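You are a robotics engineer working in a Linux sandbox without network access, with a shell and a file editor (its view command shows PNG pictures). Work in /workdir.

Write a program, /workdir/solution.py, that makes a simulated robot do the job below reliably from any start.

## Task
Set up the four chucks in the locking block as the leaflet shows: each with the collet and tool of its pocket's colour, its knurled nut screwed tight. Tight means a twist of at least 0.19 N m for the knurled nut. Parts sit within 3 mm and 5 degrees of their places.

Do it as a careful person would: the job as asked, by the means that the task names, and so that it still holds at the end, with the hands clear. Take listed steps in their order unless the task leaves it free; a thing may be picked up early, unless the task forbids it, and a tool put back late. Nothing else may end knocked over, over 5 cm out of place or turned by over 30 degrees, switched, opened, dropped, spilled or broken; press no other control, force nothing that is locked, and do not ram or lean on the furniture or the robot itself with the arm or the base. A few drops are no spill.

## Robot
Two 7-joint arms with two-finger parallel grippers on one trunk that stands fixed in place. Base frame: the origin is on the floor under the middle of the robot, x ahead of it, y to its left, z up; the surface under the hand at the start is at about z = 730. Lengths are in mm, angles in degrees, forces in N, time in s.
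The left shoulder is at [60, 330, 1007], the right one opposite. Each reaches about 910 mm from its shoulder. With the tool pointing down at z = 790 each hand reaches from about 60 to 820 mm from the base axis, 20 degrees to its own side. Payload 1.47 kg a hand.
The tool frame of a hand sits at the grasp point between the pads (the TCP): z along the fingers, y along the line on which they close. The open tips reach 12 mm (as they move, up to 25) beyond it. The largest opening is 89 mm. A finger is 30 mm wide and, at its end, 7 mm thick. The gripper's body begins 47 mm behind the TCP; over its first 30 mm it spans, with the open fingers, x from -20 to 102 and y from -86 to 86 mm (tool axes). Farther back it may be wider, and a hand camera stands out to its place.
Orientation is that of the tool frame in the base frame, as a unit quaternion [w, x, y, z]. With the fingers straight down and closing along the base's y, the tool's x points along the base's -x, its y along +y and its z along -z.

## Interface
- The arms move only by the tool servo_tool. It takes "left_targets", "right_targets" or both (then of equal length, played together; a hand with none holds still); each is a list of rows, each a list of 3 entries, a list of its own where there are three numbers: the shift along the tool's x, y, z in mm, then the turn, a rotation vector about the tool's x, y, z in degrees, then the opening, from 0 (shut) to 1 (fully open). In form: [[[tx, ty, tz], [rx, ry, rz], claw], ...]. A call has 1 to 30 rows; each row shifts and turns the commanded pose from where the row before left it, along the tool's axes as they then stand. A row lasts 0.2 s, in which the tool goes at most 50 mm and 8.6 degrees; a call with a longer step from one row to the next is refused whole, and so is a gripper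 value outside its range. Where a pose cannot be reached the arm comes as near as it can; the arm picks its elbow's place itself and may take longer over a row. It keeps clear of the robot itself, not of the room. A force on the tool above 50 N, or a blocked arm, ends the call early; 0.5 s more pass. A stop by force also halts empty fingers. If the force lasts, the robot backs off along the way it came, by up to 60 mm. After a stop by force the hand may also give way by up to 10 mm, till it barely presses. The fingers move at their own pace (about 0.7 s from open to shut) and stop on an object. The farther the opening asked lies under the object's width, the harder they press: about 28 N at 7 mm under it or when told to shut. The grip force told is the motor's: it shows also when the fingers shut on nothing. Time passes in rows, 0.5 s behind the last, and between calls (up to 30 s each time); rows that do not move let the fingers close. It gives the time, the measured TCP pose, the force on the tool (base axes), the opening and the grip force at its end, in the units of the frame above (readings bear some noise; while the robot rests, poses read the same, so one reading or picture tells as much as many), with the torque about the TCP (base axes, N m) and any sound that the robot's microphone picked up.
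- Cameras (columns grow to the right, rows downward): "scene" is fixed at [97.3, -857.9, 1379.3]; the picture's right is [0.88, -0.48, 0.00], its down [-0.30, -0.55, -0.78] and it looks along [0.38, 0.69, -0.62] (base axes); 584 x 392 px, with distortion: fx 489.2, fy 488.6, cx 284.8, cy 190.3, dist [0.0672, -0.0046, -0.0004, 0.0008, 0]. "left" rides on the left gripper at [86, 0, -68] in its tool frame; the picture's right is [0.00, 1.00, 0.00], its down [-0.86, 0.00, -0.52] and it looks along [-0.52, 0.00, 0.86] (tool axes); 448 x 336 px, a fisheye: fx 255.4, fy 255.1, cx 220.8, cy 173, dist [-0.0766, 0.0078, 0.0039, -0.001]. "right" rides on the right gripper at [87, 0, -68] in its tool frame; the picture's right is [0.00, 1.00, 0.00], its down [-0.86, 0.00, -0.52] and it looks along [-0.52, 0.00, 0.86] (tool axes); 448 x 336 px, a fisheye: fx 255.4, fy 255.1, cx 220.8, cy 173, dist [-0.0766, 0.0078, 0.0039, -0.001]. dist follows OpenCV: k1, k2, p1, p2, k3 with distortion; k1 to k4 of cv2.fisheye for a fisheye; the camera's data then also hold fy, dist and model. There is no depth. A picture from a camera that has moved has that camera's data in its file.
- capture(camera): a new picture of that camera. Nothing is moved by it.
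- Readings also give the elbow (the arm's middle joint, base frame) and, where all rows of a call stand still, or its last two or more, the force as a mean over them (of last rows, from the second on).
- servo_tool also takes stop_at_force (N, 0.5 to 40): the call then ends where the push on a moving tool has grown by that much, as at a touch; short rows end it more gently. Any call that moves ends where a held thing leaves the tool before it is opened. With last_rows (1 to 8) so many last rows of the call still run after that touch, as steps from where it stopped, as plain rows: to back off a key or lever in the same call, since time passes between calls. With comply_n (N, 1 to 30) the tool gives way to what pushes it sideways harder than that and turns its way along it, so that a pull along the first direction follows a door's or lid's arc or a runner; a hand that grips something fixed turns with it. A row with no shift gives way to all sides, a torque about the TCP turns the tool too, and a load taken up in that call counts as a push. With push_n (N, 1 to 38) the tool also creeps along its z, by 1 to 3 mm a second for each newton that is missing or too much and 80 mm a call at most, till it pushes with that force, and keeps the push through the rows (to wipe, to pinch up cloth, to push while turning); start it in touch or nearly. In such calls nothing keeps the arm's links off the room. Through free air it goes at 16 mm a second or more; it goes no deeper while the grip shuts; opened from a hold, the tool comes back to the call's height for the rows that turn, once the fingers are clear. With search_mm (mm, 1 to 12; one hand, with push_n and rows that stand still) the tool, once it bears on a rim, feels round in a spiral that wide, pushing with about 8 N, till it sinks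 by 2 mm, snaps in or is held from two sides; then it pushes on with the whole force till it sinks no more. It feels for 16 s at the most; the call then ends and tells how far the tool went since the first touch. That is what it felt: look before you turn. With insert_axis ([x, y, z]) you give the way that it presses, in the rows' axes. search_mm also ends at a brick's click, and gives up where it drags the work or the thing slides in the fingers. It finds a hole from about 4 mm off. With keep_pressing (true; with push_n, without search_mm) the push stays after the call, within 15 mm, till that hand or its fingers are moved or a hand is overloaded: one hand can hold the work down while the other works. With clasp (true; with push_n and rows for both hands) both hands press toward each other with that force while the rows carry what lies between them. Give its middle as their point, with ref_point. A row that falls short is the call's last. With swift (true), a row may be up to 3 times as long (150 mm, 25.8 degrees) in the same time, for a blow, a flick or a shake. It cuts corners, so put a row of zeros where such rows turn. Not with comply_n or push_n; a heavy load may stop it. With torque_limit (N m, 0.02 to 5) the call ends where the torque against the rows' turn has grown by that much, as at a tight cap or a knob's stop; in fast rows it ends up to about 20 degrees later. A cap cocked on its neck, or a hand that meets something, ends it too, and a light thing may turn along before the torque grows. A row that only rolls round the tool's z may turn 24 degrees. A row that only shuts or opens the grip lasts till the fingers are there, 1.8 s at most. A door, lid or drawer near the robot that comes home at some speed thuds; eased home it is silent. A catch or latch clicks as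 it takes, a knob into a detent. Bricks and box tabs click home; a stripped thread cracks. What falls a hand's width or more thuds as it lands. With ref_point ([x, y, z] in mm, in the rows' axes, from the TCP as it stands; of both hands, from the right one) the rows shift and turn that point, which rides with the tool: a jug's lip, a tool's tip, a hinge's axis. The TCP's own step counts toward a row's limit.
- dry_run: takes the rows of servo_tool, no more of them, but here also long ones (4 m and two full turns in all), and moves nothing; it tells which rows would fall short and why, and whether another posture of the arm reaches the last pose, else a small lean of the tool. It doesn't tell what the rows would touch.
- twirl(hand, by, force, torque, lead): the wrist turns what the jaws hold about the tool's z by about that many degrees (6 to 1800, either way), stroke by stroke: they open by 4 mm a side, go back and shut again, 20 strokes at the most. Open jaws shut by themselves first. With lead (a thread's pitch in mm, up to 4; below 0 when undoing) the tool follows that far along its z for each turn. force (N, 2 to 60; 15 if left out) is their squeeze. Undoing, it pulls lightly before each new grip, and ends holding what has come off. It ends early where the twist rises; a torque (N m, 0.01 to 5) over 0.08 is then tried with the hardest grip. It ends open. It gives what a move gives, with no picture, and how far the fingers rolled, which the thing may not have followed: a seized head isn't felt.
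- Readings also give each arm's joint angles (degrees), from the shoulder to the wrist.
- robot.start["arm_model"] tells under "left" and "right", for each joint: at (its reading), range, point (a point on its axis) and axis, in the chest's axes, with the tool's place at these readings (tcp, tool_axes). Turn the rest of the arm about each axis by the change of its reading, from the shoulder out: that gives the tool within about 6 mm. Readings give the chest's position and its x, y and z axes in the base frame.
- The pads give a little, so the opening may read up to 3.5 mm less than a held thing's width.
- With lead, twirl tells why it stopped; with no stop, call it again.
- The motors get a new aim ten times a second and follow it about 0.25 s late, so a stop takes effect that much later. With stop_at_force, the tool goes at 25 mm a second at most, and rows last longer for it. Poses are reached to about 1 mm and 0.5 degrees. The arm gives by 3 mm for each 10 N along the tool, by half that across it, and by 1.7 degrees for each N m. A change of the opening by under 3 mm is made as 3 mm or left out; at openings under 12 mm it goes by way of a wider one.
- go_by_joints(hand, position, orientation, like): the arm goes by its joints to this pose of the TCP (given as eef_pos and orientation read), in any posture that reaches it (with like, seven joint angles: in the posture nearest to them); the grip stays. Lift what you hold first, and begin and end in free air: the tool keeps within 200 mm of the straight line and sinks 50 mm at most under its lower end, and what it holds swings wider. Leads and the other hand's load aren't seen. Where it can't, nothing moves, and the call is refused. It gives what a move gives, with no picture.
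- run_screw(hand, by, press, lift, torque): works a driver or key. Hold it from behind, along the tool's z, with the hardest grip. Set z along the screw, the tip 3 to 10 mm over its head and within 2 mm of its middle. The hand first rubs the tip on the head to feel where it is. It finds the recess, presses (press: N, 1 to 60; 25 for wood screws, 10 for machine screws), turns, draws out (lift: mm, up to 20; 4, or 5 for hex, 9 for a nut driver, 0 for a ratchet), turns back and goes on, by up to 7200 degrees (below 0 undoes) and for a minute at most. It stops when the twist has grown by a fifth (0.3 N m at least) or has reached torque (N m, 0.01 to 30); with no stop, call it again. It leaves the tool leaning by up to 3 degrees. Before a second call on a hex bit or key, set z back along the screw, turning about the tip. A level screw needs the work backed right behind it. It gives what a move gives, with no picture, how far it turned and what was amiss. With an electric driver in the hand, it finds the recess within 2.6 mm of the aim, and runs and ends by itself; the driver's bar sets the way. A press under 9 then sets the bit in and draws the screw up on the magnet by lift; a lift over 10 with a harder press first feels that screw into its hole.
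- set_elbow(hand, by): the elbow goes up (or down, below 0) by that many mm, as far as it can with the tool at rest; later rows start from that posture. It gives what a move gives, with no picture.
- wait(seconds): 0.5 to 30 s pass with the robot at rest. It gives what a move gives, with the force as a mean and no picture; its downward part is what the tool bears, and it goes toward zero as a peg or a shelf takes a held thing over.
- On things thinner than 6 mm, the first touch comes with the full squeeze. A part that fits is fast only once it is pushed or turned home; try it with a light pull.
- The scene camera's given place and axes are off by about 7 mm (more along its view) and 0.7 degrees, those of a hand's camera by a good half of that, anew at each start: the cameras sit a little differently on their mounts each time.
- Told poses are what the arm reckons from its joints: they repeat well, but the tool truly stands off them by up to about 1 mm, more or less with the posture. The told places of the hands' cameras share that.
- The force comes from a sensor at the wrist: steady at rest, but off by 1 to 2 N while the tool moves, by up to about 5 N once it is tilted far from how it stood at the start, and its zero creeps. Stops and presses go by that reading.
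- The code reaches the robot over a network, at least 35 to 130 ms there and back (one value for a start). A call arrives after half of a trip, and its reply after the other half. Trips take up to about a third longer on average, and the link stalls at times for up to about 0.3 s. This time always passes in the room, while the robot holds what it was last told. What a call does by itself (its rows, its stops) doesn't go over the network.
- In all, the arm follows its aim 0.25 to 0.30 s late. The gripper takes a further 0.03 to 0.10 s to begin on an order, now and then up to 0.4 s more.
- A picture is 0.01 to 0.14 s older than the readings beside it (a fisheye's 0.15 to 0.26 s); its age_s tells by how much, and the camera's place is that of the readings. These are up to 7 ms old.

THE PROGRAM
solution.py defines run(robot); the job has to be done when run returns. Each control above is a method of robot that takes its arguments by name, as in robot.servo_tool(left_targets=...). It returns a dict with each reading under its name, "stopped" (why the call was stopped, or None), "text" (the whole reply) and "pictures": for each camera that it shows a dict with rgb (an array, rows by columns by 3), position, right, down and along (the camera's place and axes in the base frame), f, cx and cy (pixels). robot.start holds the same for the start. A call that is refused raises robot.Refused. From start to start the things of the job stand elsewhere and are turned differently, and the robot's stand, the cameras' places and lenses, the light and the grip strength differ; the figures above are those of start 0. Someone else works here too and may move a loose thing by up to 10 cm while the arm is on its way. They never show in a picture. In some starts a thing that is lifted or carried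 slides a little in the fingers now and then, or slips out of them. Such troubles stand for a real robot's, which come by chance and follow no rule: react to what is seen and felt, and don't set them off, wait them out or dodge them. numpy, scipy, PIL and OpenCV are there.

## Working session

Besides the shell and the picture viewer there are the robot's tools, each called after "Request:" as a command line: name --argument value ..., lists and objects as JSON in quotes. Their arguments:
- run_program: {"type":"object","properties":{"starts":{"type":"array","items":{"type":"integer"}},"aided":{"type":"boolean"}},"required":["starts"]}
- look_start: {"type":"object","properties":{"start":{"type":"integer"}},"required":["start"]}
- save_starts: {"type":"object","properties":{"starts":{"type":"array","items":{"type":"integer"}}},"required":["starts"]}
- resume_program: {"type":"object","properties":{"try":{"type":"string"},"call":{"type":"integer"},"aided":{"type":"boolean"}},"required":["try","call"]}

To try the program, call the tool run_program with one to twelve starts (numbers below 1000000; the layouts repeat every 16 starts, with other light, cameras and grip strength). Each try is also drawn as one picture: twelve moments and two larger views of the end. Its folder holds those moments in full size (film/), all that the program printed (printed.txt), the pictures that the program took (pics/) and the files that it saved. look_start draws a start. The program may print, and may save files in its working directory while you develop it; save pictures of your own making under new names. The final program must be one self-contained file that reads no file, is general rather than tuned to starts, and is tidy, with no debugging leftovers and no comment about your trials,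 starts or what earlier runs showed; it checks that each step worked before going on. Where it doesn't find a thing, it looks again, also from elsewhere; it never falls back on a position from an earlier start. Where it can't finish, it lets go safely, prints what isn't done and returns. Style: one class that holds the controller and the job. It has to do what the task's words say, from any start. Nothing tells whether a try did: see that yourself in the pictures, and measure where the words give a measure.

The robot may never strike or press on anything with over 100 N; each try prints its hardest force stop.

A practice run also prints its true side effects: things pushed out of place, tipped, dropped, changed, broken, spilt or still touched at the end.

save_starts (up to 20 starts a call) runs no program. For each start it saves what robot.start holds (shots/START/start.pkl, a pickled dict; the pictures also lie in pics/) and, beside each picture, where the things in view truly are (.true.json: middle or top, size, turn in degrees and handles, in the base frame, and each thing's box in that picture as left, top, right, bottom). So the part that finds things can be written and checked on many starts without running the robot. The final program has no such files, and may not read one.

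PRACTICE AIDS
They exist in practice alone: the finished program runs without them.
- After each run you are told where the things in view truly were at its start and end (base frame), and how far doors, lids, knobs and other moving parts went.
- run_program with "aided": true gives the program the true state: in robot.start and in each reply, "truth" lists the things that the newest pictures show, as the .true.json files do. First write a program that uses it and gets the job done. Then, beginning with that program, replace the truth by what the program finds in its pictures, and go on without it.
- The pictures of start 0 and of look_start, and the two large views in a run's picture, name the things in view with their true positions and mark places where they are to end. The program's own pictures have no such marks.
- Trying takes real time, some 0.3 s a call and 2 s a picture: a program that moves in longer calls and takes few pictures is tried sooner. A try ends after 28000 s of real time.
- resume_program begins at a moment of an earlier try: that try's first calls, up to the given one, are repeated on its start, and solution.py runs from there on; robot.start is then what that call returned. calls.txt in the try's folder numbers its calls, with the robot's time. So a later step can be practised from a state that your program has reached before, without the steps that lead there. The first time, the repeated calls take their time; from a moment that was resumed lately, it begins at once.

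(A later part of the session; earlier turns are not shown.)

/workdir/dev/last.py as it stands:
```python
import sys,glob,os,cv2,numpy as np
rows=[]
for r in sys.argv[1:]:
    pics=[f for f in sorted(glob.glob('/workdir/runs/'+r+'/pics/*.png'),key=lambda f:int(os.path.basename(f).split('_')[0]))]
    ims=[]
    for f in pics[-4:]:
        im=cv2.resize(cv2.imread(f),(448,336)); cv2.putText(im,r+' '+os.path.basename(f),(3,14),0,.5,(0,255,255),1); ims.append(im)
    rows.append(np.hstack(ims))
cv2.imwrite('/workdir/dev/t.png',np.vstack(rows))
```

View /workdir/dev/t.png

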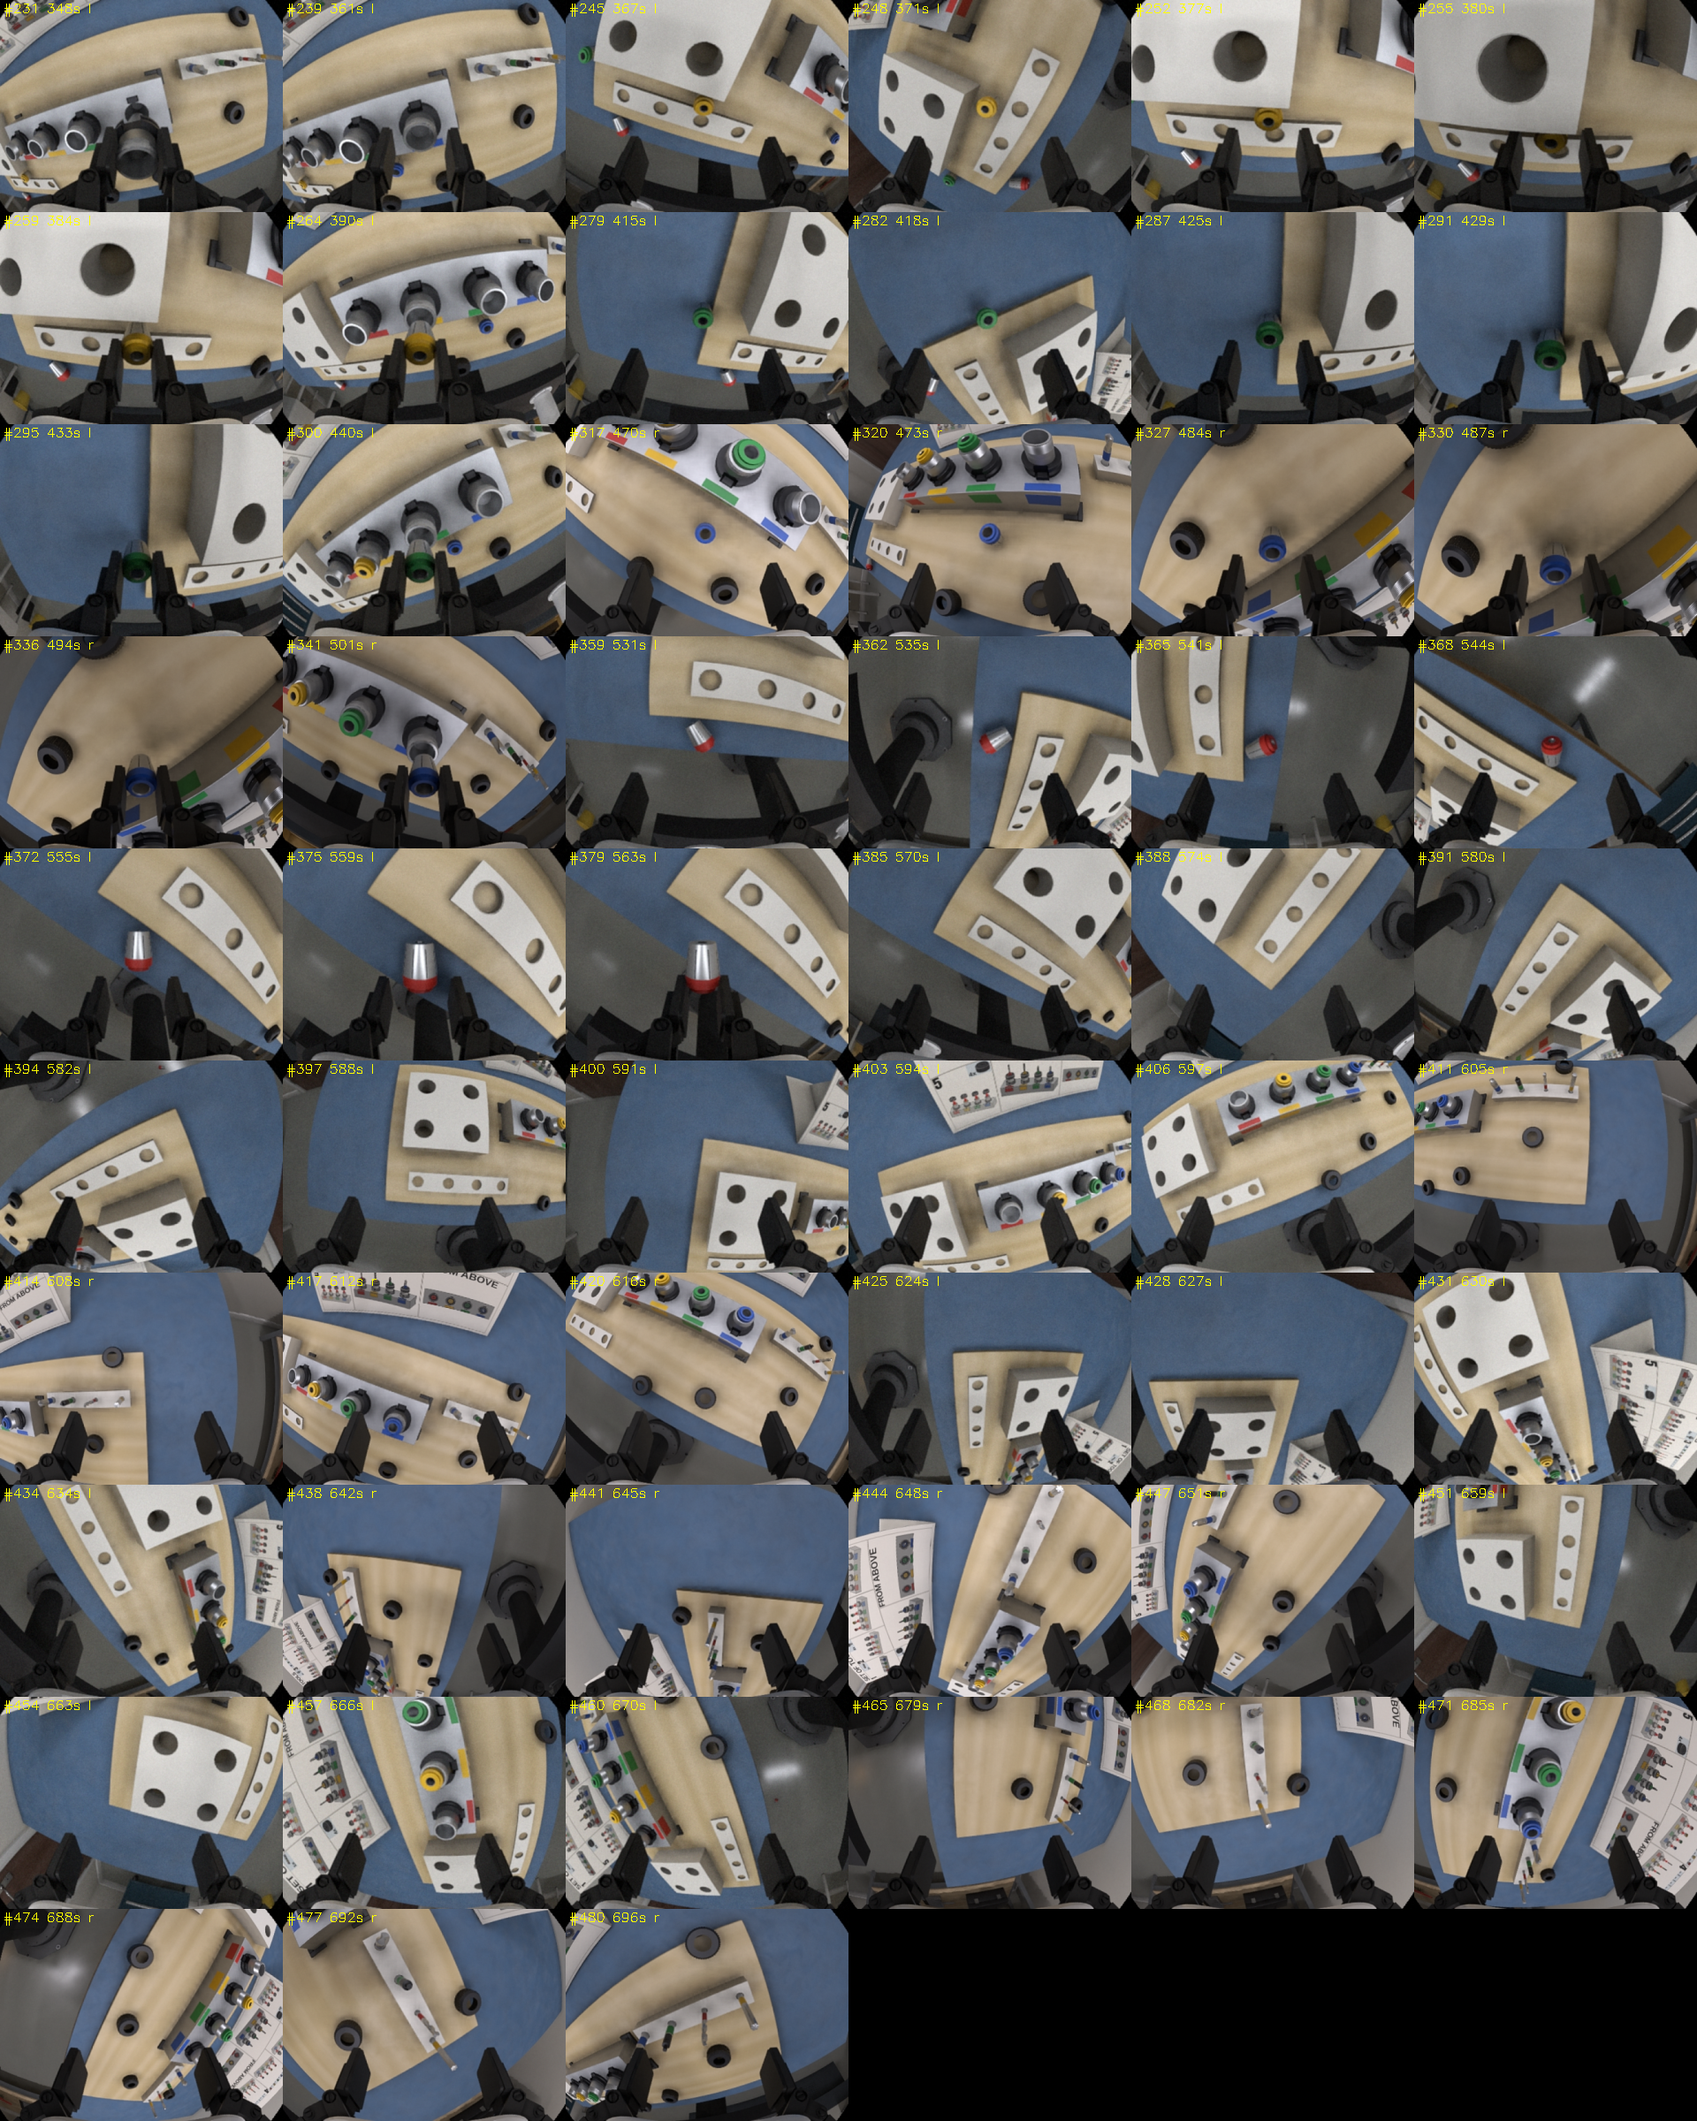

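Request:
run_program --starts '[156,157,158,159,160,161,162,163]' --aided false

```text
start 156: the program ran to its end; ended at 1444 s after 789 calls; force stops 0; side effects: none; picture: runs/043_start156/film.png
truly, at the start (base frame, mm): collet chuck middle [459.0, 75.0, 788.0], turned -14.0 degrees; red collet middle [326.0, 160.0, 741.0], turned 103.0 degrees; twist drill middle [579.0, -375.0, 788.0], turned -90.0 degrees; collet chuck middle [333.0, 234.0, 776.0], turned -13.0 degrees; yellow collet middle [632.0, 310.0, 759.0], turned 60.0 degrees; reamer middle [579.0, -425.0, 789.0], turned -90.0 degrees; collet chuck middle [414.0, 299.0, 788.0], turned 61.0 degrees; green collet middle [392.0, 17.0, 759.0], turned 2.0 degrees; edge finder middle [579.0, -325.0, 781.0], turned -90.0 degrees; collet chuck middle [634.0, 90.0, 788.0], turned 120.0 degrees; blue collet middle [612.0, -11.0, 759.0], turned 38.0 degrees; spot drill middle [579.0, -275.0, 783.0], turned -90.0 degrees; knurled nut middle [337.0, -319.0, 749.0], turned -116.0 degrees; knurled nut middle [365.0, -116.0, 753.0], turned 153.0 degrees; knurled nut middle [552.0, -479.0, 750.0], turned 134.0 degrees; knurled nut middle [368.0, -210.0, 753.0], turned -133.0 degrees
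truly, at the end (base frame, mm): collet chuck middle [539.0, -33.0, 794.0], turned -91.0 degrees; red collet middle [540.0, 42.0, 835.0], turned -144.0 degrees; twist drill middle [540.0, 42.0, 864.0], turned -59.0 degrees; collet chuck middle [539.0, 42.0, 794.0], turned -88.0 degrees; yellow collet middle [539.0, -33.0, 835.0], turned 12.0 degrees; reamer middle [540.0, -33.0, 865.0], turned -62.0 degrees; collet chuck middle [539.0, -183.0, 794.0], turned 92.0 degrees; green collet middle [539.0, -108.0, 835.0], turned -3.0 degrees; edge finder middle [539.0, -108.0, 857.0], turned -76.0 degrees; collet chuck middle [539.0, -108.0, 794.0], turned 90.0 degrees; blue collet middle [540.0, -183.0, 835.0], turned 39.0 degrees; spot drill middle [540.0, -183.0, 859.0], turned -90.0 degrees; knurled nut middle [539.0, 42.0, 841.0], turned -152.0 degrees; knurled nut middle [539.0, -108.0, 841.0], turned 155.0 degrees; knurled nut middle [539.0, -33.0, 841.0], turned -107.0 degrees; knurled nut middle [539.0, -183.0, 841.0], turned -132.0 degrees
All four chucks are set up and their nuts are tight.

start 157: the program ran to its end; ended at 1489 s after 828 calls; force stops 0; side effects: none; picture: runs/043_start157/film.png
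truly, at the start (base frame, mm): collet chuck middle [701.0, 187.0, 788.0], turned 93.0 degrees; red collet middle [374.0, 255.0, 741.0], turned -64.0 degrees; twist drill middle [629.0, -375.0, 788.0], turned -90.0 degrees; collet chuck middle [662.0, 327.0, 788.0], turned -78.0 degrees; yellow collet middle [481.0, -224.0, 759.0], turned 125.0 degrees; reamer middle [629.0, -425.0, 789.0], turned -90.0 degrees; collet chuck middle [408.0, 27.0, 788.0], turned 85.0 degrees; green collet middle [486.0, 255.0, 759.0], turned -23.0 degrees; edge finder middle [629.0, -325.0, 781.0], turned -90.0 degrees; collet chuck middle [664.0, 403.0, 750.0], turned -6.0 degrees; blue collet middle [455.0, -125.0, 759.0], turned -172.0 degrees; spot drill middle [629.0, -275.0, 783.0], turned -90.0 degrees; knurled nut middle [560.0, -480.0, 749.0], turned -11.0 degrees; knurled nut middle [701.0, -58.0, 753.0], turned -156.0 degrees; knurled nut middle [533.0, -304.0, 753.0], turned 42.0 degrees; knurled nut middle [677.0, -304.0, 753.0], turned 71.0 degrees
truly, at the end (base frame, mm): collet chuck middle [589.0, 42.0, 794.0], turned 92.0 degrees; red collet middle [589.0, 43.0, 835.0], turned 34.0 degrees; twist drill middle [589.0, 43.0, 864.0], turned -60.0 degrees; collet chuck middle [589.0, -33.0, 794.0], turned -90.0 degrees; yellow collet middle [589.0, -34.0, 835.0], turned 107.0 degrees; reamer middle [589.0, -33.0, 865.0], turned -61.0 degrees; collet chuck middle [589.0, -108.0, 794.0], turned 91.0 degrees; green collet middle [589.0, -107.0, 835.0], turned -50.0 degrees; edge finder middle [589.0, -107.0, 857.0], turned -75.0 degrees; collet chuck middle [589.0, -183.0, 794.0], turned -89.0 degrees; blue collet middle [589.0, -183.0, 835.0], turned -158.0 degrees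; spot drill middle [589.0, -183.0, 859.0], turned -90.0 degrees; knurled nut middle [589.0, -33.0, 841.0], turned 107.0 degrees; knurled nut middle [589.0, 42.0, 841.0], turned -157.0 degrees; knurled nut middle [589.0, -108.0, 841.0], turned 58.0 degrees; knurled nut middle [589.0, -183.0, 841.0], turned 86.0 degrees
Trouble: the blue collet is no longer where it was
All four chucks are set up and their nuts are tight.

start 158: the program ran to its end; ended at 1498 s after 820 calls; force stops 0; side effects: none; picture: runs/043_start158/film.png
truly, at the start (base frame, mm): collet chuck middle [439.0, 360.0, 791.0], turned -90.0 degrees; red collet middle [497.0, 427.0, 759.0], turned 136.0 degrees; twist drill middle [529.0, -275.0, 788.0], turned -90.0 degrees; collet chuck middle [558.0, 421.0, 788.0], turned -14.0 degrees; yellow collet middle [350.0, -96.0, 759.0], turned -121.0 degrees; reamer middle [529.0, -325.0, 789.0], turned -90.0 degrees; collet chuck middle [520.0, 212.0, 787.0], turned -175.0 degrees; green collet middle [300.0, 415.0, 759.0], turned -91.0 degrees; edge finder middle [529.0, -225.0, 781.0], turned -90.0 degrees; collet chuck middle [287.0, 224.0, 776.0], turned -44.0 degrees; blue collet middle [366.0, 32.0, 759.0], turned -110.0 degrees; spot drill middle [529.0, -175.0, 783.0], turned -90.0 degrees; knurled nut middle [286.0, -160.0, 748.0], turned -15.0 degrees; knurled nut middle [347.0, -296.0, 753.0], turned 30.0 degrees; knurled nut middle [600.0, -383.0, 748.0], turned -172.0 degrees; knurled nut middle [450.0, -381.0, 749.0], turned -24.0 degrees
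truly, at the end (base frame, mm): collet chuck middle [489.0, 67.0, 794.0], turned -90.0 degrees; red collet middle [489.0, 142.0, 835.0], turned 47.0 degrees; twist drill middle [489.0, 142.0, 864.0], turned -62.0 degrees; collet chuck middle [489.0, -83.0, 794.0], turned -90.0 degrees; yellow collet middle [490.0, 67.0, 835.0], turned 161.0 degrees; reamer middle [490.0, 67.0, 865.0], turned -45.0 degrees; collet chuck middle [489.0, 142.0, 794.0], turned -89.0 degrees; green collet middle [489.0, -8.0, 835.0], turned -141.0 degrees; edge finder middle [489.0, -8.0, 857.0], turned -75.0 degrees; collet chuck middle [489.0, -8.0, 794.0], turned -89.0 degrees; blue collet middle [489.0, -83.0, 835.0], turned -113.0 degrees; spot drill middle [490.0, -83.0, 859.0], turned -76.0 degrees; knurled nut middle [489.0, -8.0, 841.0], turned -43.0 degrees; knurled nut middle [489.0, -83.0, 841.0], turned 44.0 degrees; knurled nut middle [489.0, 142.0, 841.0], turned -37.0 degrees; knurled nut middle [489.0, 67.0, 841.0], turned 109.0 degrees
Trouble: a move ended early: stopped in row 3 (right hand): the held thing left the tool; the commanded pose is now the measured one
All four chucks are set up and their nuts are tight.

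start 159: the program ran to its end; ended at 1551 s after 879 calls; force stops 0; side effects: none; picture: runs/043_start159/film.png
truly, at the start (base frame, mm): collet chuck middle [746.0, 51.0, 788.0], turned -14.0 degrees; red collet middle [563.0, -67.0, 759.0], turned -103.0 degrees; twist drill middle [679.0, -425.0, 788.0], turned -90.0 degrees; collet chuck middle [459.0, 99.0, 788.0], turned -136.0 degrees; yellow collet middle [765.0, 226.0, 759.0], turned 83.0 degrees; reamer middle [679.0, -475.0, 789.0], turned -90.0 degrees; collet chuck middle [589.0, 125.0, 791.0], turned -90.0 degrees; green collet middle [694.0, 265.0, 759.0], turned 30.0 degrees; edge finder middle [679.0, -375.0, 781.0], turned -90.0 degrees; collet chuck middle [746.0, 131.0, 788.0], turned -132.0 degrees; blue collet middle [519.0, -34.0, 759.0], turned -16.0 degrees; spot drill middle [679.0, -325.0, 783.0], turned -90.0 degrees; knurled nut middle [537.0, -156.0, 753.0], turned -128.0 degrees; knurled nut middle [435.0, -45.0, 748.0], turned -18.0 degrees; knurled nut middle [681.0, -536.0, 748.0], turned 105.0 degrees; knurled nut middle [456.0, -514.0, 750.0], turned -46.0 degrees
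truly, at the end (base frame, mm): collet chuck middle [639.0, -158.0, 794.0], turned -89.0 degrees; red collet middle [638.0, -8.0, 835.0], turned -88.0 degrees; twist drill middle [638.0, -8.0, 864.0], turned -61.0 degrees; collet chuck middle [639.0, -83.0, 794.0], turned -89.0 degrees; yellow collet middle [639.0, -83.0, 835.0], turned 67.0 degrees; reamer middle [639.0, -83.0, 865.0], turned -60.0 degrees; collet chuck middle [639.0, -233.0, 794.0], turned -89.0 degrees; green collet middle [639.0, -158.0, 835.0], turned 66.0 degrees; edge finder middle [639.0, -157.0, 857.0], turned -76.0 degrees; collet chuck middle [639.0, -8.0, 794.0], turned -89.0 degrees; blue collet middle [639.0, -233.0, 835.0], turned -51.0 degrees; spot drill middle [639.0, -233.0, 859.0], turned -86.0 degrees; knurled nut middle [639.0, -158.0, 841.0], turned 179.0 degrees; knurled nut middle [639.0, -233.0, 841.0], turned 6.0 degrees; knurled nut middle [639.0, -83.0, 841.0], turned -150.0 degrees; knurled nut middle [639.0, -8.0, 841.0], turned 103.0 degrees
Trouble: a move ended early: stopped in row 7 (right hand): the held thing left the tool; the commanded pose is now the measured one
Trouble: a move ended early: stopped in row 4 (right hand): the held thing left the tool; the commanded pose is now the measured one
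All four chucks are set up and their nuts are tight.

start 160: the program ran to its end; ended at 1449 s after 790 calls; force stops 0; side effects: none; picture: runs/043_start160/film.png
truly, at the start (base frame, mm): collet chuck middle [378.0, 18.0, 788.0], turned -18.0 degrees; red collet middle [304.0, 209.0, 759.0], turned 66.0 degrees; twist drill middle [529.0, -375.0, 788.0], turned -90.0 degrees; collet chuck middle [306.0, 266.0, 788.0], turned 93.0 degrees; yellow collet middle [387.0, -202.0, 759.0], turned 56.0 degrees; reamer middle [529.0, -425.0, 789.0], turned -90.0 degrees; collet chuck middle [320.0, -81.0, 788.0], turned 142.0 degrees; green collet middle [373.0, 130.0, 759.0], turned -14.0 degrees; edge finder middle [529.0, -325.0, 781.0], turned -90.0 degrees; collet chuck middle [591.0, 55.0, 788.0], turned 125.0 degrees; blue collet middle [601.0, 140.0, 759.0], turned 23.0 degrees; spot drill middle [529.0, -275.0, 783.0], turned -90.0 degrees; knurled nut middle [330.0, -189.0, 753.0], turned 13.0 degrees; knurled nut middle [591.0, -179.0, 753.0], turned -54.0 degrees; knurled nut middle [321.0, -466.0, 753.0], turned -29.0 degrees; knurled nut middle [450.0, -269.0, 753.0], turned 124.0 degrees
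truly, at the end (base frame, mm): collet chuck middle [489.0, -108.0, 794.0], turned -89.0 degrees; twist drill middle [489.0, 43.0, 864.0], turned -61.0 degrees; collet chuck middle [489.0, 42.0, 794.0], turned 92.0 degrees; reamer middle [488.0, -32.0, 865.0], turned -47.0 degrees; collet chuck middle [489.0, -183.0, 794.0], turned 92.0 degrees; edge finder middle [489.0, -107.0, 857.0], turned -75.0 degrees; collet chuck middle [489.0, -33.0, 794.0], turned 90.0 degrees; blue collet middle [488.0, -183.0, 835.0], turned 27.0 degrees; spot drill middle [488.0, -182.0, 859.0], turned -90.0 degrees; knurled nut middle [489.0, -108.0, 841.0], turned 14.0 degrees; knurled nut middle [489.0, 42.0, 841.0], turned -56.0 degrees; knurled nut middle [489.0, -33.0, 841.0], turned 21.0 degrees; knurled nut middle [489.0, -183.0, 841.0], turned -146.0 degrees
All four chucks are set up and their nuts are tight.

start 161: the program ran to its end; ended at 1803 s after 999 calls; force stops 0; side effects: none; picture: runs/043_start161/film.png
truly, at the start (base frame, mm): collet chuck middle [380.0, 328.0, 788.0], turned 146.0 degrees; red collet middle [400.0, -43.0, 759.0], turned -76.0 degrees; twist drill middle [579.0, -375.0, 788.0], turned -90.0 degrees; collet chuck middle [338.0, 50.0, 776.0], turned -127.0 degrees; yellow collet middle [420.0, 34.0, 759.0], turned -99.0 degrees; reamer middle [579.0, -425.0, 789.0], turned -90.0 degrees; collet chuck middle [609.0, 376.0, 753.0], turned 179.0 degrees; green collet middle [617.0, 49.0, 759.0], turned -88.0 degrees; edge finder middle [579.0, -325.0, 781.0], turned -90.0 degrees; collet chuck middle [450.0, -125.0, 788.0], turned 31.0 degrees; blue collet middle [635.0, 129.0, 759.0], turned -36.0 degrees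; spot drill middle [579.0, -275.0, 783.0], turned -90.0 degrees; knurled nut middle [531.0, -296.0, 753.0], turned -103.0 degrees; knurled nut middle [677.0, -355.0, 750.0], turned -106.0 degrees; knurled nut middle [383.0, -427.0, 753.0], turned -117.0 degrees; knurled nut middle [535.0, -409.0, 753.0], turned -158.0 degrees
truly, at the end (base frame, mm): collet chuck middle [539.0, -108.0, 794.0], turned 92.0 degrees; twist drill middle [539.0, 43.0, 864.0], turned -61.0 degrees; collet chuck middle [539.0, -33.0, 794.0], turned -88.0 degrees; yellow collet middle [539.0, -32.0, 835.0], turned -106.0 degrees; reamer middle [539.0, -32.0, 865.0], turned -60.0 degrees; collet chuck middle [539.0, -183.0, 794.0], turned -91.0 degrees; green collet middle [538.0, -107.0, 835.0], turned -92.0 degrees; edge finder middle [538.0, -107.0, 857.0], turned -88.0 degrees; collet chuck middle [539.0, 42.0, 794.0], turned 90.0 degrees; blue collet middle [539.0, -182.0, 835.0], turned -68.0 degrees; spot drill middle [539.0, -182.0, 859.0], turned -92.0 degrees; knurled nut middle [539.0, -183.0, 841.0], turned -90.0 degrees; knurled nut middle [539.0, -33.0, 841.0], turned -75.0 degrees; knurled nut middle [539.0, 42.0, 841.0], turned -73.0 degrees; knurled nut middle [539.0, -108.0, 841.0], turned -148.0 degrees
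Trouble: a move ended early: stopped in row 3 (left hand): the held thing left the tool; the commanded pose is now the measured one
Trouble: a move ended early: stopped in row 1 (left hand): the held thing left the tool; the commanded pose is now the measured one
Trouble: the blue collet is no longer where it was
All four chucks are set up and their nuts are tight.

start 162: the program ran to its end; ended at 1581 s after 863 calls; force stops 0; side effects: none; picture: runs/043_start162/film.png
truly, at the start (base frame, mm): collet chuck middle [373.0, 394.0, 776.0], turned 22.0 degrees; red collet middle [287.0, 385.0, 747.0], turned -128.0 degrees; twist drill middle [529.0, -325.0, 788.0], turned -90.0 degrees; collet chuck middle [423.0, 430.0, 751.0], turned 45.0 degrees; yellow collet middle [286.0, 260.0, 747.0], turned -25.0 degrees; reamer middle [529.0, -375.0, 789.0], turned -90.0 degrees; collet chuck middle [581.0, 122.0, 788.0], turned 179.0 degrees; green collet middle [329.0, 12.0, 759.0], turned -137.0 degrees; edge finder middle [529.0, -275.0, 781.0], turned -90.0 degrees; collet chuck middle [608.0, 351.0, 788.0], turned 123.0 degrees; blue collet middle [315.0, 174.0, 759.0], turned -73.0 degrees; spot drill middle [529.0, -225.0, 783.0], turned -90.0 degrees; knurled nut middle [419.0, -336.0, 753.0], turned 12.0 degrees; knurled nut middle [288.0, -65.0, 749.0], turned 127.0 degrees; knurled nut middle [401.0, -68.0, 753.0], turned 15.0 degrees; knurled nut middle [584.0, -261.0, 753.0], turned -174.0 degrees
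truly, at the end (base frame, mm): collet chuck middle [489.0, 17.0, 794.0], turned 92.0 degrees; red collet middle [489.0, 91.0, 835.0], turned -176.0 degrees; twist drill middle [489.0, 91.0, 864.0], turned -55.0 degrees; collet chuck middle [489.0, -58.0, 794.0], turned 92.0 degrees; yellow collet middle [489.0, 17.0, 835.0], turned -49.0 degrees; reamer middle [489.0, 17.0, 865.0], turned -75.0 degrees; collet chuck middle [489.0, -133.0, 794.0], turned 92.0 degrees; green collet middle [489.0, -57.0, 835.0], turned -139.0 degrees; edge finder middle [489.0, -57.0, 857.0], turned -75.0 degrees; collet chuck middle [489.0, 92.0, 794.0], turned 91.0 degrees; spot drill middle [489.0, -132.0, 859.0], turned -118.0 degrees; knurled nut middle [489.0, 92.0, 841.0], turned 1.0 degrees; knurled nut middle [489.0, 17.0, 841.0], turned -3.0 degrees; knurled nut middle [489.0, -58.0, 841.0], turned -84.0 degrees; knurled nut middle [489.0, -133.0, 841.0], turned -172.0 degrees
Trouble: the red collet is no longer where it was
Trouble: a move ended early: stopped in row 4 (right hand): the held thing left the tool; the commanded pose is now the measured one
All four chucks are set up and their nuts are tight.

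start 163: the program ran to its end; ended at 1508 s after 813 calls; force stops 0; side effects: none; picture: runs/043_start163/film.png
truly, at the start (base frame, mm): collet chuck middle [675.0, -43.0, 788.0], turned -162.0 degrees; red collet middle [458.0, -132.0, 759.0], turned -99.0 degrees; twist drill middle [629.0, -425.0, 788.0], turned -90.0 degrees; collet chuck middle [428.0, 271.0, 788.0], turned 155.0 degrees; yellow collet middle [419.0, -21.0, 759.0], turned -89.0 degrees; reamer middle [629.0, -475.0, 789.0], turned -90.0 degrees; collet chuck middle [539.0, 125.0, 791.0], turned -90.0 degrees; green collet middle [686.0, 118.0, 759.0], turned 15.0 degrees; edge finder middle [629.0, -375.0, 781.0], turned -90.0 degrees; collet chuck middle [610.0, 62.0, 786.0], turned 180.0 degrees; blue collet middle [715.0, 20.0, 759.0], turned 84.0 degrees; spot drill middle [629.0, -325.0, 783.0], turned -90.0 degrees; knurled nut middle [684.0, -165.0, 753.0], turned -53.0 degrees; knurled nut middle [387.0, -140.0, 749.0], turned 80.0 degrees; knurled nut middle [442.0, -508.0, 753.0], turned 62.0 degrees; knurled nut middle [440.0, -227.0, 753.0], turned 113.0 degrees
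truly, at the end (base frame, mm): collet chuck middle [589.0, -233.0, 794.0], turned -88.0 degrees; red collet middle [590.0, -7.0, 835.0], turned -101.0 degrees; twist drill middle [590.0, -7.0, 864.0], turned -63.0 degrees; collet chuck middle [589.0, -83.0, 794.0], turned 92.0 degrees; yellow collet middle [589.0, -83.0, 835.0], turned -88.0 degrees; reamer middle [589.0, -83.0, 865.0], turned -60.0 degrees; collet chuck middle [589.0, -158.0, 794.0], turned -88.0 degrees; green collet middle [589.0, -158.0, 835.0], turned -19.0 degrees; edge finder middle [590.0, -158.0, 857.0], turned -76.0 degrees; collet chuck middle [589.0, -8.0, 794.0], turned -91.0 degrees; blue collet middle [589.0, -233.0, 835.0], turned 72.0 degrees; spot drill middle [589.0, -233.0, 859.0], turned -89.0 degrees; knurled nut middle [589.0, -233.0, 841.0], turned -53.0 degrees; knurled nut middle [589.0, -8.0, 841.0], turned -73.0 degrees; knurled nut middle [589.0, -83.0, 841.0], turned 95.0 degrees; knurled nut middle [589.0, -158.0, 841.0], turned 116.0 degrees
Trouble: the nut is no longer where it was
All four chucks are set up and their nuts are tight.
```

```bash
cd /workdir/dev; python last.py 043_start160 043_start161 043_start162
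```

```text
(no output)
```

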